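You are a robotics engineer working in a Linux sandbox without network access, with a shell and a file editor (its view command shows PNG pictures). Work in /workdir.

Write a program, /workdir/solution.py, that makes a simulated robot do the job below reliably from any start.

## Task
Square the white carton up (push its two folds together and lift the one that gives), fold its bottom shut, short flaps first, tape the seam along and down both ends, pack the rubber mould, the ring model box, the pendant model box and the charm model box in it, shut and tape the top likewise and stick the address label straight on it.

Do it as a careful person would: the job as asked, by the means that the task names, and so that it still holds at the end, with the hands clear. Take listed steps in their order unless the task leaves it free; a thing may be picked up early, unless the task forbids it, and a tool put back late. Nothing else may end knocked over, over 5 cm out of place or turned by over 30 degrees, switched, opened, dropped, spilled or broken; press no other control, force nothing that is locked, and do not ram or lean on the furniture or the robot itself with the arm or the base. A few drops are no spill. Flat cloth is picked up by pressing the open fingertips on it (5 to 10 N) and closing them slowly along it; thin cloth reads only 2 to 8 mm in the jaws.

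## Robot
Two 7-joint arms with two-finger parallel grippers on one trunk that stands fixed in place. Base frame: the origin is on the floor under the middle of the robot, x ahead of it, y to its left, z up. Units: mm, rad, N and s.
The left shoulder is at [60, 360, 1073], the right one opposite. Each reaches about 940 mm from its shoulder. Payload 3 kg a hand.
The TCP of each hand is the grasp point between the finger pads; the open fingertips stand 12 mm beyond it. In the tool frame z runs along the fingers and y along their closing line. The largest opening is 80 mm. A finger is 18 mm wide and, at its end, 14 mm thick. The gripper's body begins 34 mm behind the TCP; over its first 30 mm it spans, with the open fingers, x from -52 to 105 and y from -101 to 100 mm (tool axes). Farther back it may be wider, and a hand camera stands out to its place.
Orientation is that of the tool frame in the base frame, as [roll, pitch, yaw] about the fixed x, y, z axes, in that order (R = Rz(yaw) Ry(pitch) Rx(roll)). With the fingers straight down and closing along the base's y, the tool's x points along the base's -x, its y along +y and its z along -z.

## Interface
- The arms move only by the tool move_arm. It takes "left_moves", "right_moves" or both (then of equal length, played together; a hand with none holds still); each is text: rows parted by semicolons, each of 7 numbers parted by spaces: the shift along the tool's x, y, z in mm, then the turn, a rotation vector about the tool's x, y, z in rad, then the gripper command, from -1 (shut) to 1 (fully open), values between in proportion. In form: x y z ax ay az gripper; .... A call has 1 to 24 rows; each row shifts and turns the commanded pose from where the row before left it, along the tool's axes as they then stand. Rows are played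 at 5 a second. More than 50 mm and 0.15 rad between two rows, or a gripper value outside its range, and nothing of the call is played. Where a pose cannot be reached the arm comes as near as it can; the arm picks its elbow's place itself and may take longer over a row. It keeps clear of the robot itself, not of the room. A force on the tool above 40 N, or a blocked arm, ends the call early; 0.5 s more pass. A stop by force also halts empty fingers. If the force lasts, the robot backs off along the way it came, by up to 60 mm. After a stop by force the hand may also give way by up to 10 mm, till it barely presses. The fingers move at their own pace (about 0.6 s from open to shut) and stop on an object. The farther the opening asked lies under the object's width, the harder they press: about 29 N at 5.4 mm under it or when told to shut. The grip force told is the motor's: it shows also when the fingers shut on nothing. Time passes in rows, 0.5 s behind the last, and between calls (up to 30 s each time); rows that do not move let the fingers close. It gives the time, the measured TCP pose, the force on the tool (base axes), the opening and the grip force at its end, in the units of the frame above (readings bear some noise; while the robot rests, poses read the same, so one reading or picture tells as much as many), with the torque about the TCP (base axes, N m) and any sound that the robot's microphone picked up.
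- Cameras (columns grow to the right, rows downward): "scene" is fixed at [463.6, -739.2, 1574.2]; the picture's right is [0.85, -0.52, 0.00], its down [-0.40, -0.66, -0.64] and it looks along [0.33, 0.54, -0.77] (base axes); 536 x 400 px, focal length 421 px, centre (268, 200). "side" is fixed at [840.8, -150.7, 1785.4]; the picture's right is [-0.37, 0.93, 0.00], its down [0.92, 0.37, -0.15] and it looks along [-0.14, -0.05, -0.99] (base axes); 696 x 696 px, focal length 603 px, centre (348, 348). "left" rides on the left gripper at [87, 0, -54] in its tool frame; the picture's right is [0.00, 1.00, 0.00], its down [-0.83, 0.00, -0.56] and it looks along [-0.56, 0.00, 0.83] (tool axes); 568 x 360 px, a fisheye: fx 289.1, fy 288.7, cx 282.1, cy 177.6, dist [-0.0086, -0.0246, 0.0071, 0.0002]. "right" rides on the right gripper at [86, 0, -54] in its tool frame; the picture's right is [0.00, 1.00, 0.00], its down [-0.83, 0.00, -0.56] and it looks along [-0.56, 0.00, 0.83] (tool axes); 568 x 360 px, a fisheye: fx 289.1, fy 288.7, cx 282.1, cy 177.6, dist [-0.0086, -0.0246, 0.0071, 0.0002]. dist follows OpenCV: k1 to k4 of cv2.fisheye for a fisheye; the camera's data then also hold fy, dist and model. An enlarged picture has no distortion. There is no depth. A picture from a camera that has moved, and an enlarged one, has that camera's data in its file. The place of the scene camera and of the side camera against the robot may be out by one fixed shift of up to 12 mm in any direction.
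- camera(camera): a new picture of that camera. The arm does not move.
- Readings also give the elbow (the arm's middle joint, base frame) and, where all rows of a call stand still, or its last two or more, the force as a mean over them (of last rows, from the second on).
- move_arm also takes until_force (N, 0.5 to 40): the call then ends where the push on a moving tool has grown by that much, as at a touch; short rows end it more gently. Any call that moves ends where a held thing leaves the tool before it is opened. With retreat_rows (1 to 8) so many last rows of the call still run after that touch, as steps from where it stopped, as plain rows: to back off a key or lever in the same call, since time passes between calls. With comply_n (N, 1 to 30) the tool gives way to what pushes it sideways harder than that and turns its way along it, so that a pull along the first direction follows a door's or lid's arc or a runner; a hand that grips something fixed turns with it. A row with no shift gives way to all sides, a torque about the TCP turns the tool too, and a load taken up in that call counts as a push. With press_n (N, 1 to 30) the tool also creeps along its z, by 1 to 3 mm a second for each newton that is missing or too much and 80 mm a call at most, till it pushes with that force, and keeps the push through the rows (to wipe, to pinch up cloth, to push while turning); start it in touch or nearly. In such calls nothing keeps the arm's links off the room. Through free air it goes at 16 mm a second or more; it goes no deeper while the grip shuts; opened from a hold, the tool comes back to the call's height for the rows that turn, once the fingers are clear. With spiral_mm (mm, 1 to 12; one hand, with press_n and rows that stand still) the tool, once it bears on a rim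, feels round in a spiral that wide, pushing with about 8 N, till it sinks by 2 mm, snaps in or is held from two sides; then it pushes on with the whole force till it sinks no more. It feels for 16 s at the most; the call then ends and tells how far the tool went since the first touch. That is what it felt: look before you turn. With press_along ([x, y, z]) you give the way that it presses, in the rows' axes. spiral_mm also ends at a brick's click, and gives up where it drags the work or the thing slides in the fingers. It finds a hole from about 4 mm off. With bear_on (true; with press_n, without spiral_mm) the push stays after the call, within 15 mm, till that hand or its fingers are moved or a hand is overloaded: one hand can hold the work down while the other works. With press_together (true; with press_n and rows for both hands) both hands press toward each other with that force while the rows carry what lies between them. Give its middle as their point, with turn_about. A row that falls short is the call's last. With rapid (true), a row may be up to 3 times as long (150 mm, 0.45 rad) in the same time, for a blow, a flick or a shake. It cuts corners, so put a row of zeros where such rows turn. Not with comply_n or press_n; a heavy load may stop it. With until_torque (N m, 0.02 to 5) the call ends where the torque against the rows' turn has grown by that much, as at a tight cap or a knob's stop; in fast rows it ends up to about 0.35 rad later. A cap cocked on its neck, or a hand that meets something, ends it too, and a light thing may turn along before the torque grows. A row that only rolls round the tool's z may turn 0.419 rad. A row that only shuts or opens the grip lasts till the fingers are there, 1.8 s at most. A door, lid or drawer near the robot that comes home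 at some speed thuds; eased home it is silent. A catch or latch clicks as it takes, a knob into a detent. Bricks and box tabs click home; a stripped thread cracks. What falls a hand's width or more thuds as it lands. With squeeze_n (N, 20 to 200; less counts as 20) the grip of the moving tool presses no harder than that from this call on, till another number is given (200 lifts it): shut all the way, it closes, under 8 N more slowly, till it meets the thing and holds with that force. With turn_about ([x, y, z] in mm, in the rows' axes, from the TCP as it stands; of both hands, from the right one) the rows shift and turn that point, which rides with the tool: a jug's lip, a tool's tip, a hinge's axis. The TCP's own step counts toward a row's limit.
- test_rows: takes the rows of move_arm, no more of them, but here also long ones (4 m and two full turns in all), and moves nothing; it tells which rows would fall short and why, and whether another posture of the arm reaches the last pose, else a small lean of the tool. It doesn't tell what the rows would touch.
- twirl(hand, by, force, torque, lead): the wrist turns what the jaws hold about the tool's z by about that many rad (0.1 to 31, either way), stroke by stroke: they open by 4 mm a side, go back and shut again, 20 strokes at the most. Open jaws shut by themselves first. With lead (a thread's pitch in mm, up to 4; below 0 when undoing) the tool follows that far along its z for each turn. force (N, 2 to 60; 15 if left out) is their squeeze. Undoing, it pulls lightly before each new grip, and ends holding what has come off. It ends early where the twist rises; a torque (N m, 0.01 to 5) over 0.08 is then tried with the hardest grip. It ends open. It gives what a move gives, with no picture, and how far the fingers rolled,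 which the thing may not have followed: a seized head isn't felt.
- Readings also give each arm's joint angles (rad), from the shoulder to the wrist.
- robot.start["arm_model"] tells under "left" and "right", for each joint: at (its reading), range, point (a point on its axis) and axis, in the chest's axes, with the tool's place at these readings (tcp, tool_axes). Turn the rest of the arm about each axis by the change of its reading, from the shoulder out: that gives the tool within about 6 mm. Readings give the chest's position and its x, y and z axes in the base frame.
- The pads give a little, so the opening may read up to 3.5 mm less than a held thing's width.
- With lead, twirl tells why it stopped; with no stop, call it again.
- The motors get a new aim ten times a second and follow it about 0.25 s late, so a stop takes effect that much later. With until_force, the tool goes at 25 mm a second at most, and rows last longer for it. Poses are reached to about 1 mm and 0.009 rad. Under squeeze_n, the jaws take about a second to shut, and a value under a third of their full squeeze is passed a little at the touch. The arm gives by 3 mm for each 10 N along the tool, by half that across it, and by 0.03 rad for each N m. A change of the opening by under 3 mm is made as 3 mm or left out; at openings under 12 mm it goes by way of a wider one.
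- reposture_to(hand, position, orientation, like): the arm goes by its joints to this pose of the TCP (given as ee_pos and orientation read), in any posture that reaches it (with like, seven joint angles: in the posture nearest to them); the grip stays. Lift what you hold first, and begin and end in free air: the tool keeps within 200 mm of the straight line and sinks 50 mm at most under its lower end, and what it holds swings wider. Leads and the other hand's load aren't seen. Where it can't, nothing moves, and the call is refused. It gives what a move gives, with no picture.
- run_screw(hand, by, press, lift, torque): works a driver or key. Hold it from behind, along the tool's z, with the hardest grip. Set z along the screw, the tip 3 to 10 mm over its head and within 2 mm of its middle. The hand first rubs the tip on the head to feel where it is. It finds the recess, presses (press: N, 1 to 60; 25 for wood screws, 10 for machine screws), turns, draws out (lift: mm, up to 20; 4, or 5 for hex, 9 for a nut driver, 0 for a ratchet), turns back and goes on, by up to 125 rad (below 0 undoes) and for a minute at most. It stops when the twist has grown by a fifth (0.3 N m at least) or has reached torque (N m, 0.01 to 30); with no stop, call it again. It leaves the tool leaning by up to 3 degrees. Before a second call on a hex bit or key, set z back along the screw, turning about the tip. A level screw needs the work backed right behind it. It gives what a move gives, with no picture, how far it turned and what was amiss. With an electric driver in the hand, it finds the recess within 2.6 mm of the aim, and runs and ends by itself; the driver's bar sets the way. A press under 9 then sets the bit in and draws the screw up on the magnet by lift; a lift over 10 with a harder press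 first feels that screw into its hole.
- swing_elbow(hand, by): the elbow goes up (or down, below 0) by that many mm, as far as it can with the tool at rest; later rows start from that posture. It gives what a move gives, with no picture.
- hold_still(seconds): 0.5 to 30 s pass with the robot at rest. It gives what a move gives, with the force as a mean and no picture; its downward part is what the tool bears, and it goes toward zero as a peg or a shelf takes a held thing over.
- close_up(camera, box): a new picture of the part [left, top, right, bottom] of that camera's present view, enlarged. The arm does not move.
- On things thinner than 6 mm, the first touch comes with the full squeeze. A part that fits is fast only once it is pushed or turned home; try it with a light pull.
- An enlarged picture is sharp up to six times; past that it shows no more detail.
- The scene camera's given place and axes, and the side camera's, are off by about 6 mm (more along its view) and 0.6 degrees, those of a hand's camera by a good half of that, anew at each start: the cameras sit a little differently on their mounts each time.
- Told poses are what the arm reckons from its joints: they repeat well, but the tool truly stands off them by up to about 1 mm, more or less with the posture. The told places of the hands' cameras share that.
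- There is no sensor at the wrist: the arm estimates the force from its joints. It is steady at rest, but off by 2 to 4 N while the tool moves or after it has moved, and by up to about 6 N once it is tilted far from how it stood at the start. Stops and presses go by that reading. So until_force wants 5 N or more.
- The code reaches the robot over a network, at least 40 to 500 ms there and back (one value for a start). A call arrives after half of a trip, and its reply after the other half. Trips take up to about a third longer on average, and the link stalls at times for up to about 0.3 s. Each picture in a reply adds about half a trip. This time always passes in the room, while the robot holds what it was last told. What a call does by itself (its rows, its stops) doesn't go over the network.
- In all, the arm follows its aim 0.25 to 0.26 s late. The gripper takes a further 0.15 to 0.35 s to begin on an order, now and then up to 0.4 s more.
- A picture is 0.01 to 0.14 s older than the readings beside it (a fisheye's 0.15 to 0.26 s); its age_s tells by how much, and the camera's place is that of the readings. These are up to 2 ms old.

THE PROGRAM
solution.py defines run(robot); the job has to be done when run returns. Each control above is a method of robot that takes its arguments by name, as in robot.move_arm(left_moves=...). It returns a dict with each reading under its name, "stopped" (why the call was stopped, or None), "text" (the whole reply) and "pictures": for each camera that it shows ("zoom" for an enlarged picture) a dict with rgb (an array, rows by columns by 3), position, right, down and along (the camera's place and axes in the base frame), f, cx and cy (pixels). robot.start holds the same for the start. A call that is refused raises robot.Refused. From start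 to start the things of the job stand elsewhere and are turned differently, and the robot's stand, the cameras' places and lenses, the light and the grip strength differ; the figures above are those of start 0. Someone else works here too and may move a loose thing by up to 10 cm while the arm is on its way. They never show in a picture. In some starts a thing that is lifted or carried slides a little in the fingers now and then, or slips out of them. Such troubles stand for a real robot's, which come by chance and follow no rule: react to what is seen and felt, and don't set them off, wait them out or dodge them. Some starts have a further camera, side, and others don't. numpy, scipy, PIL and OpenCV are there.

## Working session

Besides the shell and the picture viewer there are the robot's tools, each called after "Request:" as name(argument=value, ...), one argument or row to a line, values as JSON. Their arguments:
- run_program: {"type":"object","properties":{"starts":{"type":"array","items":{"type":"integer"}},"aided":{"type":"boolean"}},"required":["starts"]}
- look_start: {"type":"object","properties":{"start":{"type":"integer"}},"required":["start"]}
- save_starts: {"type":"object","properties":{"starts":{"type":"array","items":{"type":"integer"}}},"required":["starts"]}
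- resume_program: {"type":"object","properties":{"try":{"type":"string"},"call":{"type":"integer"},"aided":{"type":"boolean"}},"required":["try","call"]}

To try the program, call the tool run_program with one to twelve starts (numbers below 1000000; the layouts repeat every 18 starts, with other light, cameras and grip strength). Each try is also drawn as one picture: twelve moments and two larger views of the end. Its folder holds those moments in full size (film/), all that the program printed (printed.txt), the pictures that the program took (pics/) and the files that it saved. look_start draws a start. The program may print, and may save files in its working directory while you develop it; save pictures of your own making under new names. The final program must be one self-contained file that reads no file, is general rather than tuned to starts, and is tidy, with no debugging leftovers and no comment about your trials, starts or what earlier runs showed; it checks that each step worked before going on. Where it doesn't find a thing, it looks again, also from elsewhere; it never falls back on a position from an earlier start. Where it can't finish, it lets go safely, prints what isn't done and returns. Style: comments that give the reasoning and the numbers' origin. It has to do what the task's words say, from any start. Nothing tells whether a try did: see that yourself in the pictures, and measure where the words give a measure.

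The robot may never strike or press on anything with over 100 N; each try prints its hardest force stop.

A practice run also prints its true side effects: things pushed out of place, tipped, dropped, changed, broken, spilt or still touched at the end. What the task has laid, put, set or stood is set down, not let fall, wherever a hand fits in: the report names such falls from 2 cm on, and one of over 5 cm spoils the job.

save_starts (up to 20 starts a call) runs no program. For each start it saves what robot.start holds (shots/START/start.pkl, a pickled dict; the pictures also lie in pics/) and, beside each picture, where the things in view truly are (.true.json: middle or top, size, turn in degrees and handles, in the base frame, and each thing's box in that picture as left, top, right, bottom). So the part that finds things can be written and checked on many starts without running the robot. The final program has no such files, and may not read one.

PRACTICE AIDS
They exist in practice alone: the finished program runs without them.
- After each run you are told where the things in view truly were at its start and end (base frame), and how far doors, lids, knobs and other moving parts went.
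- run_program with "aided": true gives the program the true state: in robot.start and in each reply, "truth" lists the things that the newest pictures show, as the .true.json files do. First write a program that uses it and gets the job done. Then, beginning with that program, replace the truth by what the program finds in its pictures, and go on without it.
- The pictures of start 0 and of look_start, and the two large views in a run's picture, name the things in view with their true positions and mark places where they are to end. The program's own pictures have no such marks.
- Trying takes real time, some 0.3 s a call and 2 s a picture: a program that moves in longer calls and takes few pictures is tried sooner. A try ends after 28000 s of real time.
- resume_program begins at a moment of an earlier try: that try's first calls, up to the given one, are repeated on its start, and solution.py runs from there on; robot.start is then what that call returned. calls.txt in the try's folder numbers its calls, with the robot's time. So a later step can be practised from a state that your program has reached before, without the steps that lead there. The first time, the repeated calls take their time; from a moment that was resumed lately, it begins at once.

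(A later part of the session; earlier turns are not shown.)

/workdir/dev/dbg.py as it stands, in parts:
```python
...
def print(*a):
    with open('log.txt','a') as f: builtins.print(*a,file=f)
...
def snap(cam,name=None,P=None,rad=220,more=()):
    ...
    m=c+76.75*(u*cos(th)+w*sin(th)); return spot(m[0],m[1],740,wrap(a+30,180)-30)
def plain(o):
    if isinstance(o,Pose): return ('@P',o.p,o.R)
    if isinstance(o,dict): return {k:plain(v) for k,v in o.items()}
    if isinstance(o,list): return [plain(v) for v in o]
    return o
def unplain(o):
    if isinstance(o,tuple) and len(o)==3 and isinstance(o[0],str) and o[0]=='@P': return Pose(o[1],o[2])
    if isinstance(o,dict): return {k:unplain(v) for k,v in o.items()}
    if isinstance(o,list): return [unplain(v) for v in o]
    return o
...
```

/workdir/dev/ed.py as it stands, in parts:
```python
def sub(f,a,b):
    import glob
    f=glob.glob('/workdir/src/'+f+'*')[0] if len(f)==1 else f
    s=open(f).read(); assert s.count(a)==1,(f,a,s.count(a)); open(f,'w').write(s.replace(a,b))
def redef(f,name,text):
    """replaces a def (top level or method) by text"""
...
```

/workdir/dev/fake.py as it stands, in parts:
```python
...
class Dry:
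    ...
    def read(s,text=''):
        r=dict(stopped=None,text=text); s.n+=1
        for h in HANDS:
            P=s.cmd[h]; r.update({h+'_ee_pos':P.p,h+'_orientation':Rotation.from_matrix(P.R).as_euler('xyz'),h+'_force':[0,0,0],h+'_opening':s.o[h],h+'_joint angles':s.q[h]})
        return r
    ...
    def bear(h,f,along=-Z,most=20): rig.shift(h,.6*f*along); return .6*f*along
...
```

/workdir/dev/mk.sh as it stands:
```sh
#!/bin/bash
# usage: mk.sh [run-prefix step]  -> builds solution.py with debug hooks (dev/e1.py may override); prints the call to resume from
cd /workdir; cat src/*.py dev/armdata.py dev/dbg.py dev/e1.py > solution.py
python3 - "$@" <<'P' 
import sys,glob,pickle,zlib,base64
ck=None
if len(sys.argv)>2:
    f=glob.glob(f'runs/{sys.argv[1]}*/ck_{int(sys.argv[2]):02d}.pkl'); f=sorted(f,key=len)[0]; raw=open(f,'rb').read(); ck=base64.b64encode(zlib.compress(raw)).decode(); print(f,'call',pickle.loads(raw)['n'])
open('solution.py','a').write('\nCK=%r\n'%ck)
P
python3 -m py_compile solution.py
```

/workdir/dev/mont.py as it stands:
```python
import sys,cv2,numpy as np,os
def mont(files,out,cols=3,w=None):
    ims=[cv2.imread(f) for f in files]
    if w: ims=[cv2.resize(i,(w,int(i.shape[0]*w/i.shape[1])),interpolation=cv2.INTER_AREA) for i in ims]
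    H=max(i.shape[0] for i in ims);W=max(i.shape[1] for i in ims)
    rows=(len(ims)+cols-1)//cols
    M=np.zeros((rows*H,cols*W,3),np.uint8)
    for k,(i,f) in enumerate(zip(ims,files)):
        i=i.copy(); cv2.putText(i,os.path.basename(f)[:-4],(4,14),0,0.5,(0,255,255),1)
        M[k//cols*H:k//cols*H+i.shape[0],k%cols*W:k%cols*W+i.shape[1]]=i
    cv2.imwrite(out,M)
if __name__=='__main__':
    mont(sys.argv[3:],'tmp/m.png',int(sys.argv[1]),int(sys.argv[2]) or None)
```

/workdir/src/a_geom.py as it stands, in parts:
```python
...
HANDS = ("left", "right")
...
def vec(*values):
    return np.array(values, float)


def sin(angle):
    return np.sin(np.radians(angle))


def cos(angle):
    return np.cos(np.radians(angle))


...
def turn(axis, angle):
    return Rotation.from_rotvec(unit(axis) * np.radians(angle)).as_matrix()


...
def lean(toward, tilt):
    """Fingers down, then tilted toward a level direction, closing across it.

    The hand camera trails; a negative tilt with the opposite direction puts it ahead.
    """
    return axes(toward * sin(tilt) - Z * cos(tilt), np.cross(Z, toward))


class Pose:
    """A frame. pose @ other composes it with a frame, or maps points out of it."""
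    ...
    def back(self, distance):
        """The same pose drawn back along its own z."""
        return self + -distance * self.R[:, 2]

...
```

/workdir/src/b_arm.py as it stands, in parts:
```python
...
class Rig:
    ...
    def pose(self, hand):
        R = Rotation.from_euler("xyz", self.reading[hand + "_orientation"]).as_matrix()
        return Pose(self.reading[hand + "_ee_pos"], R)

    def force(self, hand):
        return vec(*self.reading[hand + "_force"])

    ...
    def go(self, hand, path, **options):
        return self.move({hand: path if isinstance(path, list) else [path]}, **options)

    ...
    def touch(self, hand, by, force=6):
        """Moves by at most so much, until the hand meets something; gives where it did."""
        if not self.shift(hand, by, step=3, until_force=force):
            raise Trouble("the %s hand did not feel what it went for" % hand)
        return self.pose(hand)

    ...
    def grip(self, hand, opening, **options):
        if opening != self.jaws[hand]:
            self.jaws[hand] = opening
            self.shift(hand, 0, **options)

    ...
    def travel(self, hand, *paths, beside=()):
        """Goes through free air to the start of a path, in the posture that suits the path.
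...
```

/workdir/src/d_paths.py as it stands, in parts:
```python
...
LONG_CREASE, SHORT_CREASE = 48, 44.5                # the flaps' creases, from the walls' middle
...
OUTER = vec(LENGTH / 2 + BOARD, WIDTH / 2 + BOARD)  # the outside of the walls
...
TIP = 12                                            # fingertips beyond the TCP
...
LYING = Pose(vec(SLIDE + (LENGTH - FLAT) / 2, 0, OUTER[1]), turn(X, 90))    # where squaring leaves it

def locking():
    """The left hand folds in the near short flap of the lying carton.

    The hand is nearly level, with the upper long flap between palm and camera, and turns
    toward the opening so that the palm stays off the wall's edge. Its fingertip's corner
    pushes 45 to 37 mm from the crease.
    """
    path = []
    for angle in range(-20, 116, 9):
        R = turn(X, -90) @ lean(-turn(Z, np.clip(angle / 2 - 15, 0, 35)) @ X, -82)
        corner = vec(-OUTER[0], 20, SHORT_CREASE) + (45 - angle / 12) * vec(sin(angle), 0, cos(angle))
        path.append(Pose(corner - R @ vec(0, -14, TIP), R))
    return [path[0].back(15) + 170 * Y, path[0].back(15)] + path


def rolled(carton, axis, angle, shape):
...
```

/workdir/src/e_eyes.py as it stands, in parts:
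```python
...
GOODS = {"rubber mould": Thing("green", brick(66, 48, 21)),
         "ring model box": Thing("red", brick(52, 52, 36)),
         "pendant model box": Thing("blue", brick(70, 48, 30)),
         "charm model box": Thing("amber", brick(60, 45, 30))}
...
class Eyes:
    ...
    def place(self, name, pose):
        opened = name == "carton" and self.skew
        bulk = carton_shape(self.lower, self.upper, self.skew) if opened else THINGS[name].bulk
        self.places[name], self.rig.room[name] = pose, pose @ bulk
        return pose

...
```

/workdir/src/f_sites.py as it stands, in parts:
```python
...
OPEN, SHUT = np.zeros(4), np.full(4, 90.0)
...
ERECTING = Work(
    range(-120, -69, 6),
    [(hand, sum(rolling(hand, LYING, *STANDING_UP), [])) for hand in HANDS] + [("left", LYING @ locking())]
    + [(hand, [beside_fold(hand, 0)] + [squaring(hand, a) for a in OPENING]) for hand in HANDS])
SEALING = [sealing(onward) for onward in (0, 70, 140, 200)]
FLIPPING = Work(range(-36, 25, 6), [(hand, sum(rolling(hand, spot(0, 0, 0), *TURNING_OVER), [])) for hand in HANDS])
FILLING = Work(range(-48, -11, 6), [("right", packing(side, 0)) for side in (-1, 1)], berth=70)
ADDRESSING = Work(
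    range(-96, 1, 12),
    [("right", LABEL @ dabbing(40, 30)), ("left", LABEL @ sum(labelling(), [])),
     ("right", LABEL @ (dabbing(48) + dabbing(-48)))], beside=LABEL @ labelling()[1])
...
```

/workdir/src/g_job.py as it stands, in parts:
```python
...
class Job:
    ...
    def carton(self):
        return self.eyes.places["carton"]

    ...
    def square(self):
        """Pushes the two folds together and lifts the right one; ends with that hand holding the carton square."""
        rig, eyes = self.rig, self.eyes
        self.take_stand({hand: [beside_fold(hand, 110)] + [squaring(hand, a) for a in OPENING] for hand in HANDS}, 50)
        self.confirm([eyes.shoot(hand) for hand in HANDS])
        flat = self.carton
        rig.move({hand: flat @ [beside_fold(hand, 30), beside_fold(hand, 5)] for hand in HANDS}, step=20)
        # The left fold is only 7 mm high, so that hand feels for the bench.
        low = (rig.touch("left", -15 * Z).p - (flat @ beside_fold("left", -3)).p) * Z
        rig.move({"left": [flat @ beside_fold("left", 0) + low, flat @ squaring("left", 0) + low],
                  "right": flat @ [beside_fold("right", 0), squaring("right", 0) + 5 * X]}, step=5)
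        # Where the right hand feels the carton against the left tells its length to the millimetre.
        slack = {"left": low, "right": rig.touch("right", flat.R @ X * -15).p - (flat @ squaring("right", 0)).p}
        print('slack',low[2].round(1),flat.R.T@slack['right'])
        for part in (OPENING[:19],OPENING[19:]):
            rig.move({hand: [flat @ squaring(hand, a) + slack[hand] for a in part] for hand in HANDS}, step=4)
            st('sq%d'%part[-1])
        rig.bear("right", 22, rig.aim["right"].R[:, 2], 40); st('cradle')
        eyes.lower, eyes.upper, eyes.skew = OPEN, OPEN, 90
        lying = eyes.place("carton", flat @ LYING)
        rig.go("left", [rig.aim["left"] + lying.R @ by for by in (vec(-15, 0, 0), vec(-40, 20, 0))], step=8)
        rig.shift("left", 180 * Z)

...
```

```bash
cd /workdir && cat src/c_sight.py
```

```text
# ---------------------------------------------------------------- sight

CELL = 1.25     # mm a cell of the plan, about a pixel of a hand camera at working distance
PLAN = np.dstack(np.mgrid[200:1200:CELL, -950:650:CELL])    # all that the hands can reach

# Colours as log(red / green) and log(blue / green), less the same of the bench top,
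# which takes out each camera's exposure and colour cast.
HUES = {"bench": (0, 0), "grey": (-0.26, 0.32), "green": (-0.75, -0.11), "red": (0.6, 0.23),
        "blue": (-0.57, 0.76), "amber": (0.04, -0.5)}


def plan(z, stride=1):
    return np.insert(PLAN[::stride, ::stride], 2, z, axis=2)


def sample(image, pixels):
    return cv2.remap(image, pixels.astype(np.float32), None, cv2.INTER_LINEAR)


class Picture:
    """A hand camera's picture without distortion; seen marks what the robot doesn't hide."""

    def __init__(self, data, hand):
        self.hand = hand
        self.told = Pose(data["position"], np.column_stack([data[k] for k in ("right", "down", "along")]))
        self.pose, self.f = self.told, data["f"]
        self.rgb, self.centre = data["rgb"], vec(data["cx"], data["cy"])
        self.seen = np.ones(self.rgb.shape[:2], np.float32)
        if data.get("model") == "fisheye":
            self.centre = vec(420, 280)
            lens = np.array([[self.f, 0, data["cx"]], [0, data["fy"], data["cy"]], Z])
            plain = np.array([[self.f, 0, 420], [0, self.f, 280], Z])
            pixels = np.dstack(cv2.fisheye.initUndistortRectifyMap(
                lens, vec(*data["dist"]), np.eye(3), plain, (840, 560), cv2.CV_32FC1))
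            self.rgb, self.seen = sample(self.rgb, pixels), sample(self.seen, pixels)

    def project(self, points):
        local = self.pose.inverse() @ points
        return self.centre + self.f * local[..., :2] / np.maximum(local[..., 2:], 5)

    def outline(self, shape):
        image = np.zeros(self.seen.shape, np.float32)
        for corners in self.project(shape):
            cv2.fillConvexPoly(image, cv2.convexHull(np.int32(corners * 16)), 1, shift=4)
        return image

    def hide(self, shape):
        self.seen = self.seen * (1 - self.outline(shape))

    def without(self, shape):
        """A copy that leaves out what lies in line with a shape."""
        rest = copy(self)
        rest.hide(shape)
        return rest

    def sort_colours(self, bench):
        """Shares each pixel out among the colours; grey is white where it outshines the bench."""
        light = np.log((cv2.GaussianBlur(np.float32(self.rgb), (0, 0), 0.6) + 2) / np.float32(bench + 2))
        hue = light[..., ::2] - light[..., 1:2]
        self.shade = cv2.GaussianBlur(np.dstack([light[..., 1], 1.5 * hue]), (0, 0), 0.7)
        shares = softmax([-30 * ((hue - np.float32(h)) ** 2).sum(-1) for h in HUES.values()], axis=0)
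        self.colours = dict(zip(HUES, shares))
        # A blurred border passes through other hues on its way to the bench's.
        for name in ("green", "red", "blue", "amber"):
            self.colours[name] = np.minimum(cv2.dilate(self.colours[name], np.ones((5, 5))), 1 - shares[0])
        self.colours["white"] = self.colours["grey"] * expit(15 * light[..., 1])
        self.colours["dark"] = self.colours["grey"] - self.colours["white"]

    def edges(self, shape, colour, reach):
        """How much the picture shows of an edge at each mm across the visible edges of a shape.

        With a colour, only the outline counts, and only where that colour ends. Gives which
        points of the rim were used, their normals (in mm a pixel) and the strengths.
        """
        points, ways, owners = rim(shape)
        pixels = self.project(points)[:, None]
        normal = unit(self.project(points + ways)[:, None] - pixels)[..., ::-1] * (1, -1)
        used = sample(cv2.erode(self.seen, np.ones((9, 9))), pixels)[:, 0] > 0.99
        if colour:
            inside = self.outline(shape)
            sense = sample(inside, pixels - 2.5 * normal) - sample(inside, pixels + 2.5 * normal)
            used &= np.abs(sense[:, 0]) > 0.9
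            normal = normal * np.sign(sense)[..., None]
        used &= ~screened(points, owners, self.pose.p, shape)
        pixels, normal = pixels[used], normal[used]
        scale = norm(points[used] - self.pose.p)[:, None, None] / self.f
        line = pixels + np.arange(-reach, reach + 1)[:, None] * normal / scale
        strength = np.zeros(line.shape[:2])
        if used.any():
            image = self.colours[colour] if colour else self.shade
            drop = sample(image, line - 1.3 * normal) - sample(image, line + 1.3 * normal)
            strength = np.maximum(drop, 0) if colour else 1 - np.exp(-(norm(drop) / 0.12) ** 2)
            strength *= sample(cv2.erode(self.seen, np.ones((7, 7))), line)
        return used, (normal * scale)[:, 0], strength


def rim(shape):
    """Points every 5 mm along a shape's edges, the directions of the edges there, and their boxes."""
    start, end = shape[:, EDGES].reshape(-1, 2, 3).transpose(1, 0, 2)
    count = norm(end - start).round() // 5
    edge, step = np.nonzero(np.arange(count.max()) < count[:, None])
    way = (end - start)[edge]
    return start[edge] + way * ((step + 0.5) / count[edge])[:, None], unit(way), edge // len(EDGES)


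def screened(points, owners, eye, shape):
    """Which points of a shape's rim lie behind one of its boxes, or where another joins on."""
    hidden = np.zeros(len(points), bool)
    for k, corners in enumerate(shape):
        sides = corners[[4, 2, 1]] - corners[0]
        start, way = np.array([points - corners[0], unit(eye - points)]) @ np.linalg.inv(sides)
        grown = np.where(owners == k, -0.05, 0.3)[:, None] / norm(sides)
        cuts = np.sort(np.array([-grown - start, 1 + grown - start]) / (way + 1e-9), axis=0)
        hidden |= cuts[1].min(1) > np.maximum(cuts[0].max(1), 0)
    return hidden


def climb(changes, slopes, offsets, strength, blurs):
    """Moves several sets of changes uphill in edge strength; gives the one that ends highest.

    A change shifts each point across its edge by offsets + change @ slopes. The points are
    drawn to the edges near them, as far as the blur reaches; those with none near don't count.
    """
    steps = np.arange(strength.shape[1])
    for blur in blurs:
        soft = gaussian_filter1d(np.dstack([strength, strength * steps]), blur, axis=1, mode="constant")
        floor = 0.2 / (1 + blur)
        for _ in range(6):
            across = offsets + changes @ slopes
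            mass, moment = sample(soft, np.dstack([across, np.indices(across.shape)[1]])).transpose(2, 0, 1)
            square = (slopes * (mass / (mass + floor))[:, None]) @ slopes.T + blur ** 2 * np.eye(len(slopes))
            pull = ((moment - mass * offsets) / (mass + floor)) @ slopes.T
            changes = np.linalg.solve(square, pull[..., None])[..., 0]
    return changes[np.argmax(np.log(mass + floor).sum(1) - norm(changes) ** 2 / 2)]


def fit(model, guess, spread, pictures, colour=None):
    """Varies the numbers of model(numbers), a shape, till its edges lie on those in the pictures.

    spread tells how far each number may be off; the first is a length. Gives the numbers and
    the share of the edges that fit.
    """
    rng, change = np.random.default_rng(0), np.zeros(len(guess))
    for width, tries in ((1, 60), (0.6, 30), (0.2, 6), (0, 1)):
        numbers, reach = guess + change * spread, int(4 * width * spread[0]) + 6
        shape = model(numbers)
        points, ways, _ = rim(shape)
        varied = np.array([rim(model(numbers + 0.01 * step))[0] for step in np.diag(spread)])
        used, normals, strength = zip(*[picture.edges(shape, colour, reach) for picture in pictures])
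        slopes = np.hstack([((picture.project(varied[:, u]) - picture.project(points[u])) * n).sum(-1) / 0.01
                            for picture, u, n in zip(pictures, used, normals)])
        strength = np.vstack(strength)
        if len(strength) < 8:
            return guess, 0
        few = slice(None, None, len(strength) * tries // 20000 + 1)
        change = climb(change + width * rng.normal(size=(tries, len(guess))), slopes[:, few],
                       (reach - change @ slopes)[few], strength[few], np.geomspace(1 + width * spread[0] / 2, 1, 4))
    # A shape that is off lengthwise still fits along its sides, so its ends count separately.
    sides = np.abs(np.vstack([ways[u] for u in used]) @ unit(shape[0, 4] - shape[0, 0])) > 0.7
    fits = strength[:, reach - 2:reach + 3].max(1) > 0.35
    return guess + change * spread, min(fits[part].sum() / (part.sum() + 3) for part in (sides, ~sides))


def best_fit(fits, least):
    """The first of some fits that is plainly right, else the best if it reaches that share."""
    best = None
    plain = least + 0.2
    for found, share in fits:
        if share > least:
            best, least = found, share
        if share > plain:
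            break
    return best


def locate(shape, guess, pictures, colour, reach=8, rise=0):
    """Fits the pose of a shape that stands upright, its height within rise."""
    swing = min(np.degrees(reach / norm(shape[..., :2]).max()), 20)
    numbers, share = fit(lambda v: spot(*v) @ shape, vec(*guess.p, guess.yaw),
                         vec(reach, reach, rise, swing), pictures, colour)
    return spot(*numbers), share


def shown(pictures, points, *colours):
    """For a table of points, the share of the pictures seeing them that show such colours."""
    both = 0
    for picture in pictures:
        share = sum(picture.colours[name] for name in colours)
        both += sample(np.dstack([share * picture.seen, picture.seen]), picture.project(points))
    return both[..., 0] / (both[..., 1] + 0.05)


def search(shape, pictures, colour, z, taken):
    """The poses at which a shape's top best covers a colour, with bench or floor round it.

    White amid the colour counts too, as the boxes bear labels. A thing's sides show in some
    pictures only, which squaring the shares plays down. Nothing is sought within the shape taken.
    """
    half, cells = np.ptp(shape, (0, 1))[:2] / 2, plan(z + shape[..., 2].max(), 2)
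    amid = cv2.morphologyEx(shown(pictures, cells, colour), cv2.MORPH_CLOSE, np.ones((17, 17)))
    inner = amid * shown(pictures, cells, *{colour, "white"}) * (distances(cells, taken) > 0)
    outer = shown(pictures, cells, "bench", "dark")
    count = int((norm(half) + 20) / CELL / 2)
    grid = 2 * CELL * np.dstack(np.mgrid[-count:count + 1, -count:count + 1])
    scores = []
    for yaw in range(0, 180, 6):
        beyond = (np.abs(grid @ turn(Z, yaw)[:2, :2]) - half).max(-1)
        top, ring = beyond < 0, np.abs(beyond - 10) < 5
        scores.append(cv2.filter2D(inner, -1, top / top.sum()) * cv2.filter2D(outer, -1, ring / ring.sum()))
    best, yaws = np.max(scores, axis=0), 6 * np.argmax(scores, axis=0)
    for _ in range(4):
        cell = np.unravel_index(best.argmax(), best.shape)
        yield spot(*cells[cell][:2], z, yaws[cell])
        best[norm(cells - cells[cell]) < 20] = 0


def shared_details(pictures, z):
    """Pairs of pictures that show the same detail, and their lines of sight to it.

    Details are matched in plans at a rough bench height z, where they look alike from all sides.
    """
    sift, rays, looks = cv2.SIFT_create(1500, contrastThreshold=0.015), [], []
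    for picture in pictures:
        pixels = picture.project(plan(z))
        seen = cv2.erode(np.uint8(sample(picture.seen, pixels) > 0.99), np.ones((15, 15)))
        keys, look = sift.detectAndCompute(sample(picture.rgb, pixels), seen)
        places = np.array([[*(PLAN[0, 0] + CELL * vec(*key.pt[::-1])), z] for key in keys])
        rays.append(unit(picture.pose.inverse() @ places))
        looks.append(look)
    views, local = [], []
    for i, j in zip(*np.triu_indices(len(pictures), 1)):
        for best, second in cv2.BFMatcher().knnMatch(looks[i], looks[j], 2):
            if best.distance < 0.75 * second.distance:
                views.append((i, j))
                local.append((rays[i][best.queryIdx], rays[j][best.trainIdx]))
    return np.array(views), np.array(local)


def calibrate(pictures, views, local, rise=None):
    """How the hand cameras sit on their mounts, and the places of the details they share.

    Lines of sight to a detail must meet. That says little about the height of it all;
    rise tells by how much a touch has found it higher.
    """
    def mounts(x):
        # In units of the stated mounting errors, 3 mm and 0.35 degrees.
        return {hand: Pose(3 * v[:3], Rotation.from_rotvec(0.006 * v[3:]).as_matrix())
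                for hand, v in zip(HANDS, x.reshape(2, 6))}

    def meet(x):
        cameras = [picture.told @ mounts(x)[picture.hand] for picture in pictures]
        a, b = np.array([camera.p for camera in cameras])[views.T]
        u, v = np.einsum("nkij,nkj->kni", np.array([camera.R for camera in cameras])[views], local)
        normal = np.cross(u, v)
        far = (np.cross(b - a, v) * normal).sum(1) / norm(normal) ** 2
        return ((b - a) * unit(normal)).sum(1), a + far[:, None] * u

    x = np.zeros(12)
    for gate in (15, 4, 1.5):
        close = np.abs(meet(x)[0]) < gate
        views, local = views[close], local[close]
        x = least_squares(lambda x: np.append(meet(x)[0], 0.5 * x), x, loss="soft_l1", f_scale=gate / 3).x
    if rise is not None:
        level = meet(x)[1][:, 2] + rise
        x = least_squares(lambda x: np.r_[meet(x)[0], 0.5 * x, 30 * np.median(meet(x)[1][:, 2] - level)], x).x
    return mounts(x), meet(x)[1]
```

```bash
cd /workdir && grep -h -E "^(cradle|lock)|see carton.*lb" runs/082_start{2,15,16,17}/log.txt | cut -c1-170; cat runs/082_start10/printed.txt | cut -c1-300 | head; cat dev/ed.py dev/last.sh dev/dry.sh
```

```text
cradle t=138 l p[ 583.9 -148.7  768.1] F[ 1.6  3.3 -1.1] o50.1 | r p[ 480.5 -385.6  889.4] F[-0.5  1.1 19.5] o50.1
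lock t=168 l p[ 505.8 -209.3  839.1] F[ 0.8  3.  -1.7] o0.0 | r p[ 470.7 -411.8  889.8] F[-2.3 -2.2 21.9] o50.1
  see carton #99 [ 539.5 -304.3  818.7] -121.9 moved 20.4 9.1 q98/1 sk87.8 [-1.  1. 35. -3.] TRUE [ 537.5 -304.5  818.5] y-122.0 sk[87.8] lb36 
  see carton #104 [ 538.3 -304.9  818.7] -121.8 moved 1.3 0.1 q95/1 sk83.9 [-0. -1. 33. -6.] TRUE [ 537.  -304.5  819. ] y-122.0 sk[83.5] lb36 
cradle t=206 l p[ 651.4 -124.8  769.1] F[-0.1  2.5 -0.9] o50.0 | r p[ 617.3 -381.2  888.6] F[-4.   1.4 17.7] o50.3
lock t=242 l p[ 589.4 -211.4  840.5] F[-5.7 -4.1  0.2] o0.0 | r p[ 615.1 -406.1  890. ] F[ 1.   2.9 20.9] o50.0
  see carton #129 [ 633.5 -291.4  818.4] -97.2 moved 3.8 0.0 q96/1 sk88.8 [-2.  1. 51. -2.] TRUE [ 629.5 -288.5  818.5] y-97.0 sk[88.9] lb53 
  see carton #134 [ 633.  -294.2  818.4] -97.6 moved 2.8 0.4 q98/1 sk86.5 [-2.  1. 51. -2.] TRUE [ 629.2 -291.   818.8] y-98.0 sk[86.6] lb53 
cradle t=146 l p[ 594.1 -165.9  768.4] F[ 0.   3.7 -2. ] o50.0 | r p[ 513.3 -410.1  888.7] F[-2.2  3.1 20.7] o50.0
lock t=176 l p[ 519.  -234.8  839.8] F[-5.7  4.2 -2.3] o0.0 | r p[ 505.6 -438.6  889.3] F[-2.1 -2.1 21.1] o50.0
  see carton #110 [ 561.9 -324.9  818.6] -116.6 moved 21.0 8.4 q97/1 sk88.0 [-1.  0. 35. -2.] TRUE [ 560.  -325.5  818.5] y-117.0 sk[88.0] lb35 
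  see carton #114 [ 563.1 -323.7  818.6] -116.6 moved 1.8 0.0 q95/1 sk90.3 [-1.  0. 35. -3.] TRUE [ 562.  -323.   818.5] y-117.0 sk[90.0] lb35 
lock t=207 l p[ 555.9 -230.1  840.4] F[-2.6  6.9 -2.6] o0.0 | r p[ 508.6 -434.4  889.1] F[-0.6 -3.6 18. ] o50.0
  see carton #126 [ 579.6 -326.2  818.6] -124.8 moved 16.7 8.2 q94/1 sk89.3 [-1.  1. 40. -2.] TRUE [ 578.5 -325.5  818.5] y-125.0 sk[89.2] lb40 
  see carton #131 [ 579.9 -324.1  818.6] -124.3 moved 2.1 0.5 q96/1 sk85.2 [-1. -1. 37. -4.] TRUE [ 579.5 -323.   819. ] yNone sk[84.8] fb-1 lb40 
cradle t=134 l p[594.6 -58.9 768.5] F[-1.6  3.5 -0.4] o50.0 | r p[ 568.7 -317.3  889.3] F[-4.8  1.5 18.1] o49.8
lock t=163 l p[ 538.1 -140.3  839.6] F[-3.9  6.   0.6] o0.0 | r p[ 567.7 -342.3  889.9] F[-0.6 -1.8 16.3] o50.0
  see carton #96 [ 598.7 -220.3  818.5] -103.6 moved 19.4 8.1 q95/1 sk88.2 [-2.  1. 37. -2.] TRUE [ 595.5 -219.   818.5] y-104.0 sk[88.3] lb38 
  see carton #101 [ 597.1 -222.2  818.5] -103.6 moved 2.5 0.1 q94/1 sk84.3 [-2. -2. 36. -4.] TRUE [ 594.8 -221.   819. ] y-104.0 sk[84.0] lb38 
def sub(f,a,b):
    import glob
    f=glob.glob('/workdir/src/'+f+'*')[0] if len(f)==1 else f
    s=open(f).read(); assert s.count(a)==1,(f,a,s.count(a)); open(f,'w').write(s.replace(a,b))
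def redef(f,name,text):
    """replaces a def (top level or method) by text"""
    import glob,re
    f=glob.glob('/workdir/src/'+f+'*')[0]; L=open(f).read().split('\n')
    i=[k for k,l in enumerate(L) if re.match(r'(    )?def '+name+r'\(',l)]; assert len(i)==1,(name,i); i=i[0]; ind=len(L[i])-len(L[i].lstrip())
    j=i+1
    while j<len(L) and (not L[j].strip() or len(L[j])-len(L[j].lstrip())>ind): j+=1
    while not L[j-1].strip(): j-=1
    L[i:j]=text.strip('\n').split('\n') if text else []
    open(f,'w').write('\n'.join(L))
#!/bin/bash
# usage: last.sh cols width  -> prints newest run's log, montage of its v*.png into tmp/m.png
d=$(ls -d /workdir/runs/* | sort -V | tail -1); echo $d; cut -c1-${CUT:-260} $d/log.txt | tail -${TAIL:-80}
cd /workdir; ls $d/v*.png >/dev/null 2>&1 && python3 dev/mont.py ${1:-3} ${2:-500} $d/v*.png
date
#!/bin/bash
cd /workdir; export OMP_NUM_THREADS=1; echo "$@" | xargs -n1 -P2 python3 dev/fake.py 2>&1 | sort -n | sed 's/\[ */[/g; s/  */ /g'
```

```bash
cd /workdir && python3 - <<'P'
exec(open('dev/ed.py').read())
sub('dev/dbg.py',"    if isinstance(o,Pose): return ('@P',o.p,o.R)\n","    if isinstance(o,Pose): return ('@P',o.p,o.R)\n    for i,w in enumerate(CONSTS):\n        if o is w: return ('@C',i,0)\n    if isinstance(o,tuple): return ('@T',[plain(v) for v in o],0)\n")
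sub('dev/dbg.py',"    if isinstance(o,dict): return {k:unplain","    if isinstance(o,tuple) and len(o)==3 and isinstance(o[0],str): return CONSTS[o[1]] if o[0]=='@C' else tuple(unplain(o[1]))\n    if isinstance(o,dict): return {k:unplain")
sub('dev/dbg.py',"def plain(o):","CONSTS=[OPEN,SHUT,ERECTING,FLIPPING,FILLING,ADDRESSING,*SEALING]\ndef plain(o):")
sub('b','step=3, until_force=force','step=2, until_force=force')
P
cat > dev/e1.py <<'E'
UNTIL=1
def after(job):
    rig,eyes=job.rig,job.eyes
    for h in HANDS: rig.aim[h]=rig.pose(h); rig.jaws[h]=50
    for n in GOODS: rig.room.pop(n)
    eyes.lower, eyes.upper, eyes.skew = OPEN, OPEN, 90
    eyes.place('carton',Pose(vec(449.4,-143.1,818.4),turn(Z,-96.9)@LYING.R))
    rig.grip("left", 0)
    path = rig.travel("left", job.carton @ locking())
    rig.go("left", path[1], step=25); c=job.carton
    f0=rig.force('left')
    for a,p in zip(range(-20,116,9),path[2:]):
        rig.go('left',p,step=6); print(a,((rig.force('left')-f0)@c.R).round(1),((rig.pose('left').p-p.p)@c.R).round(1),(rig.force('right')@c.R).round(1))
        if a>30: snap('scene','a%d'%a if a in (52,79,106) else None,c@vec(-80,0,60),150)
E
dev/mk.sh 082_start10 1
```

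```text
runs/082_start10/ck_01.pkl call 44
```

Request:
resume_program(
  try="082_start10",
  call=163,
  aided=true,
)

```text
start 10: the program ran to its end; ended at 316 s after 42 calls; force stops 1, the hardest at 57 N; side effects: pc carton right is still touched; pc carton left bottom is still touched; picture: runs/083_start10/film.png
truly, at the start (base frame, mm): white carton middle [652.0, -209.0, 742.0], turned -97.0 degrees; rubber mould middle [643.0, 147.0, 750.0], turned 69.0 degrees; white carton inside top [610.0, -204.0, 818.0], turned -97.0 degrees; ring model box middle [468.0, -210.0, 758.0], turned 70.0 degrees; pendant model box middle [528.0, 21.0, 755.0], turned -179.0 degrees; charm model box middle [401.0, -49.0, 755.0], turned 125.0 degrees; address label middle [665.0, -14.0, 815.0], turned -71.0 degrees; white carton back bottom flap middle [548.0, -347.0, 751.0], turned to 0.0 degrees (shut 90.0, open 0.0); white carton right bottom flap middle [549.0, -378.0, 744.0], turned to -0.0 degrees (shut 90.0, open 0.0); label feeder middle [690.0, -6.0, 777.0], turned -71.0 degrees; white carton front bottom flap middle [566.0, -199.0, 742.0], turned to 0.0 degrees (shut 90.0, open 0.0); white carton back wall middle [634.0, -358.0, 751.0], turned to 178.0 degrees (shut 90.0, open 0.0); white carton left bottom flap middle [573.0, -169.0, 748.0], turned to 0.0 degrees (shut 90.0, open 0.0); white carton right wall middle [631.0, -388.0, 744.0], turned to 2.0 degrees (shut 90.0, open 0.0); white carton left wall middle [655.0, -179.0, 748.0], turned to 2.0 degrees (shut 90.0, open 0.0); white carton back top flap middle [720.0, -368.0, 751.0], turned to 0.0 degrees (shut 90.0, open 0.0)
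truly, at the end (base frame, mm): white carton middle [467.0, -140.0, 742.0], turned -105.0 degrees; rubber mould middle [643.0, 147.0, 750.0], turned 69.0 degrees; white carton inside top [427.0, -129.0, 819.0], turned -105.0 degrees; ring model box middle [440.0, 230.0, 758.0], turned 73.0 degrees; pendant model box middle [721.0, 231.0, 755.0], turned -179.0 degrees; charm model box middle [780.0, 129.0, 755.0], turned 80.0 degrees; address label middle [665.0, -14.0, 815.0], turned -71.0 degrees; white carton left bottom flap middle [433.0, -59.0, 819.0], turned to 75.2 degrees (shut 90.0, open 0.0); white carton right wall middle [439.0, -244.0, 819.0], turned to 88.9 degrees (shut 90.0, open 0.0); white carton back bottom flap middle [383.0, -120.0, 896.0], turned to 0.0 degrees (shut 90.0, open 0.0); white carton left wall middle [495.0, -38.0, 819.0], turned to 88.9 degrees (shut 90.0, open 0.0); white carton right top flap middle [518.0, -266.0, 818.0], turned to -0.0 degrees (shut 90.0, open 0.0); white carton right bottom flap middle [359.0, -222.0, 818.0], turned to -0.0 degrees (shut 90.0, open 0.0); white carton back wall middle [466.0, -143.0, 896.0], turned to 91.1 degrees (shut 90.0, open 0.0); white carton front bottom flap middle [384.0, -117.0, 742.0], turned to 0.0 degrees (shut 90.0, open 0.0); white carton back top flap middle [550.0, -165.0, 896.0], turned to 0.0 degrees (shut 90.0, open 0.0)
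truly, parts that move: white carton back bottom flap turns from 90 (shut) to 0 (open) degrees: 0 at the start, 0 to 0 on the way, 0 at the end; white carton right bottom flap turns from 90 (shut) to 0 (open) degrees: -0 at the start, -0 to -0 on the way, -0 at the end; white carton front bottom flap turns from 90 (shut) to 0 (open) degrees: 0 at the start, 0 to 0 on the way, 0 at the end; white carton back wall turns from 90 (shut) to 0 (open) degrees: 178 at the start, 81.3 to 178 on the way, 91.1 at the end; white carton left bottom flap turns from 90 (shut) to 0 (open) degrees: 0 at the start, 0 to 75.3 on the way, 75.2 at the end; white carton right wall turns from 90 (shut) to 0 (open) degrees: 2 at the start, 2 to 98.7 on the way, 88.9 at the end; white carton left wall turns from 90 (shut) to 0 (open) degrees: 2 at the start, 2 to 98.7 on the way, 88.9 at the end; white carton back top flap turns from 90 (shut) to 0 (open) degrees: 0 at the start, 0 to 0 on the way, 0 at the end
```

```bash
cd /workdir && CUT=170 dev/last.sh 3 500
```

```text
/workdir/runs/083_start10
-20 [ 0.  -1.5  0.2] [ 1.4  0.2 -0.8] [ 1.2 20.8  0.3]
-11 [ 0.1  0.  -0.2] [ 1.3  0.6 -0.2] [ 1.3 21.3  0.6]
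-2 [-0.3 -0.1  0.4] [ 1.3  0.2 -0.8] [ 2.  21.3  0.6]
7 [-2.9  0.4  1. ] [ 0.8  0.3 -0.1] [ 3.6 21.6  0.8]
16 [-4.8 -0.2  4. ] [-0.   0.   0.5] [ 4.9 21.9  0.7]
25 [-4.1 -1.1  3.5] [-0.3  0.1  0.7] [ 4.8 21.7  0.4]
34 [-5.  -2.8  4.2] [0.4 0.1 0.6] [ 4.4 21.7  0.4]
  T  carton [450, -143, 742] y-97.0 t0 lbf=32 lw=89.4
43 [-2.8 -1.   5.4] [ 0.7 -0.1  0.9] [ 3.7 21.4  0.1]
  T  carton [451, -143, 742] y-97.0 t0 lbf=41 lw=89.4
52 [-2.9 -1.5  5.2] [0.9 0.1 1.2] [ 3.5 21.5 -0.5]
  T v01_a52 carton [451, -143, 742] y-98.0 t0 lbf=48 lw=89.3
61 [-1.6 -3.2  4.6] [1.6 0.5 1.2] [ 2.8 20.7 -1.6]
  T  carton [452, -143, 742] y-98.0 t0 lbf=56 lw=89.5
70 [-2.7 -2.4  4.5] [ 0.4 -0.2  0.2] [ 5.5 18.2 -0.5]
  T  carton [454, -142, 742] y-99.0 t0 lbf=62 lw=89.3
79 [-3.4 -1.8  3.3] [ 0.4 -0.1 -0.1] [ 5.4 18.4 -0.6]
  T v02_a79 carton [456, -142, 742] y-100.0 t0 lbf=68 lw=89.3
88 [-3.6 -2.8  5.2] [0.5 0.4 0.2] [ 5.4 18.  -0.5]
  T  carton [458, -141, 742] y-101.0 t0 lbf=72 lw=89.4
97 [-2.7 -2.6  3.7] [-0.1  0.1  0.4] [ 5.  17.9 -1. ]
  T  carton [460, -141, 742] y-102.0 t0 lbf=74 lw=89.2
106 [-0.9 -1.8  2.9] [0.5 0.7 1. ] [ 5.1 17.8 -0.6]
  T v03_a106 carton [463, -140, 742] y-103.0 t0 lbf=75 lw=89.2
115 [-1.3 -2.   4.2] [0.7 0.6 0.2] [ 4.6 17.8 -0.8]
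  T  carton [467, -140, 742] y-105.0 t0 lbf=75 lw=88.9
DONE #86 t=316
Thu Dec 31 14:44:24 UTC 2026
```

```bash
cd /workdir && python3 - <<'P'
exec(open('dev/ed.py').read())
redef('d','locking','''
def locking():
    """The left hand folds in the near short flap of the lying carton.

    The hand is nearly level, with the upper long flap between palm and camera, and turns
    toward the opening so that the palm stays off the wall's edge. The push of 4 N could swing
    the light carton round, so the fingertip also drags it down onto the bench.
    """
    path = []
    for angle in range(-20, 111, 10):
        R = turn(X, -90) @ lean(-turn(Z, np.clip(angle / 2, 15, 47)) @ X, -82)
        corner = vec(-OUTER[0], 25 - angle / 10, SHORT_CREASE) + 48 * vec(sin(angle), 0, cos(angle))
        path.append(Pose(corner - R @ vec(0, -14, TIP), R))
    return [path[0].back(15) + 170 * Y, path[0].back(15)] + path
''')
sub('dev/e1.py','range(-20,116,9)','range(-20,111,10)')
sub('dev/e1.py','(52,79,106)','(50,80,110)')
P
dev/mk.sh 082_start10 1
```

```text
runs/082_start10/ck_01.pkl call 44
```

Request:
resume_program(
  try="082_start10",
  call=163,
  aided=true,
)

```text
start 10: the program ran to its end; ended at 312 s after 35 calls; force stops 0; side effects: pc carton right is still touched; pc carton left bottom is still touched; picture: runs/084_start10/film.png
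truly, at the start (base frame, mm): white carton middle [652.0, -209.0, 742.0], turned -97.0 degrees; rubber mould middle [643.0, 147.0, 750.0], turned 69.0 degrees; white carton inside top [610.0, -204.0, 818.0], turned -97.0 degrees; ring model box middle [468.0, -210.0, 758.0], turned 70.0 degrees; pendant model box middle [528.0, 21.0, 755.0], turned -179.0 degrees; charm model box middle [401.0, -49.0, 755.0], turned 125.0 degrees; address label middle [665.0, -14.0, 815.0], turned -71.0 degrees; white carton back bottom flap middle [548.0, -347.0, 751.0], turned to 0.0 degrees (shut 90.0, open 0.0); white carton right bottom flap middle [549.0, -378.0, 744.0], turned to -0.0 degrees (shut 90.0, open 0.0); label feeder middle [690.0, -6.0, 777.0], turned -71.0 degrees; white carton front bottom flap middle [566.0, -199.0, 742.0], turned to 0.0 degrees (shut 90.0, open 0.0); white carton back wall middle [634.0, -358.0, 751.0], turned to 178.0 degrees (shut 90.0, open 0.0); white carton left bottom flap middle [573.0, -169.0, 748.0], turned to 0.0 degrees (shut 90.0, open 0.0); white carton right wall middle [631.0, -388.0, 744.0], turned to 2.0 degrees (shut 90.0, open 0.0); white carton left wall middle [655.0, -179.0, 748.0], turned to 2.0 degrees (shut 90.0, open 0.0); white carton back top flap middle [720.0, -368.0, 751.0], turned to 0.0 degrees (shut 90.0, open 0.0)
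truly, at the end (base frame, mm): white carton middle [451.0, -143.0, 742.0], turned -98.0 degrees; rubber mould middle [643.0, 147.0, 750.0], turned 69.0 degrees; ring model box middle [440.0, 230.0, 758.0], turned 73.0 degrees; pendant model box middle [721.0, 231.0, 755.0], turned -179.0 degrees; charm model box middle [780.0, 129.0, 755.0], turned 80.0 degrees; address label middle [665.0, -14.0, 815.0], turned -71.0 degrees; white carton left bottom flap middle [426.0, -69.0, 818.0], turned to 105.4 degrees (shut 90.0, open 0.0); white carton left wall middle [465.0, -37.0, 819.0], turned to 89.6 degrees (shut 90.0, open 0.0); white carton right wall middle [437.0, -249.0, 819.0], turned to 89.6 degrees (shut 90.0, open 0.0); white carton back bottom flap middle [365.0, -132.0, 895.0], turned to 0.0 degrees (shut 90.0, open 0.0); white carton back wall middle [451.0, -143.0, 895.0], turned to 90.4 degrees (shut 90.0, open 0.0); white carton right bottom flap middle [355.0, -238.0, 818.0], turned to -0.0 degrees (shut 90.0, open 0.0); white carton right top flap middle [519.0, -260.0, 818.0], turned to -0.0 degrees (shut 90.0, open 0.0); white carton front bottom flap middle [365.0, -131.0, 742.0], turned to 0.0 degrees (shut 90.0, open 0.0); white carton left top flap middle [547.0, -48.0, 819.0], turned to 0.0 degrees (shut 90.0, open 0.0); white carton back top flap middle [536.0, -155.0, 895.0], turned to 0.0 degrees (shut 90.0, open 0.0)
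truly, parts that move: white carton back bottom flap turns from 90 (shut) to 0 (open) degrees: 0 at the start, 0 to 0 on the way, 0 at the end; white carton right bottom flap turns from 90 (shut) to 0 (open) degrees: -0 at the start, -0 to -0 on the way, -0 at the end; white carton front bottom flap turns from 90 (shut) to 0 (open) degrees: 0 at the start, 0 to 0 on the way, 0 at the end; white carton back wall turns from 90 (shut) to 0 (open) degrees: 178 at the start, 89.9 to 178 on the way, 90.4 at the end; white carton left bottom flap turns from 90 (shut) to 0 (open) degrees: 0 at the start, 0 to 105.4 on the way, 105.4 at the end; white carton right wall turns from 90 (shut) to 0 (open) degrees: 2 at the start, 2 to 90.1 on the way, 89.6 at the end; white carton left wall turns from 90 (shut) to 0 (open) degrees: 2 at the start, 2 to 90.1 on the way, 89.6 at the end; white carton back top flap turns from 90 (shut) to 0 (open) degrees: 0 at the start, 0 to 0 on the way, 0 at the end
```

```bash
cd /workdir && CUT=170 dev/last.sh 3 500
```

```text
/workdir/runs/084_start10
-20 [-2.1 -0.9 -1. ] [ 0.   0.3 -0.2] [ 1.3 20.5  1.3]
-10 [-2.  -1.1 -1.4] [ 0.7 -0.2  0. ] [ 1.7 21.   2. ]
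0 [-2.7 -2.  -2.8] [0.4 0.2 0. ] [ 2.5 20.9  1.2]
10 [-3.7  2.8 -2.4] [-0.5  0.4 -0.3] [ 3.4 21.   1. ]
20 [-5.6  2.5  0.4] [-1.3  1.3  0.1] [ 5.2 21.2  1.1]
30 [-5.6  3.9  2.9] [-1.5  1.   0.1] [ 4.9 21.4  1.1]
40 [-4.3  4.5  2.1] [-0.9  0.8  0.3] [ 5.3 20.7  0.8]
  T  carton [449, -143, 742] y-97.0 t0 lbf=39 lw=89.5
50 [-4.3  2.4  2.3] [-0.9  0.8  0.5] [ 4.6 20.2  0. ]
  T v01_a50 carton [449, -143, 742] y-97.0 t0 lbf=49 lw=89.6
60 [-3.7  3.1  1.7] [-0.5  0.5  1.2] [ 5.6 21.5 -0.8]
  T  carton [450, -143, 742] y-97.0 t0 lbf=58 lw=89.3
70 [-2.3  2.5  2.6] [-0.6  0.4  1.2] [ 4.1 20.7 -1.5]
  T  carton [450, -143, 742] y-97.0 t0 lbf=68 lw=89.4
80 [-3.5  0.6  1.5] [0.3 1.1 0.8] [ 4.2 21.  -1.8]
  T v02_a80 carton [450, -143, 742] y-97.0 t0 lbf=79 lw=89.3
90 [-1.9 -2.8  3.6] [ 0.4 -0.4  2. ] [ 3.  20.4 -1.2]
  T  carton [450, -143, 742] y-97.0 t0 lbf=87 lw=89.8
100 [ 0.5 -0.8  3.7] [1.  0.  1.2] [ 2.6 19.8 -2.8]
  T  carton [451, -143, 742] y-97.0 t0 lbf=96 lw=89.6
110 [1.3 2.  3. ] [1.9 1.1 1.5] [ 2.3 19.8 -3.1]
  T v03_a110 carton [451, -143, 742] y-98.0 t0 lbf=105 lw=89.6
DONE #79 t=312
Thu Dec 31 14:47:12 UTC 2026
```

View /workdir/tmp/m.png

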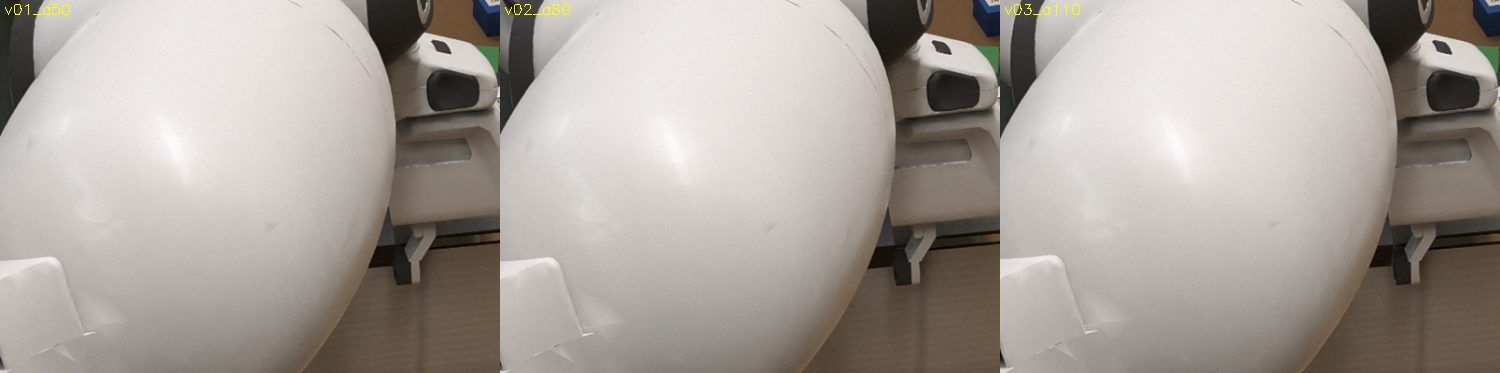

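```bash
cd /workdir && python3 - <<'P'
exec(open('dev/ed.py').read())
sub('g','rig.bear("right", 22, ','rig.bear("right", 25, ')
P
echo "" > dev/e1.py; dev/mk.sh
```

```text
(no output)
```

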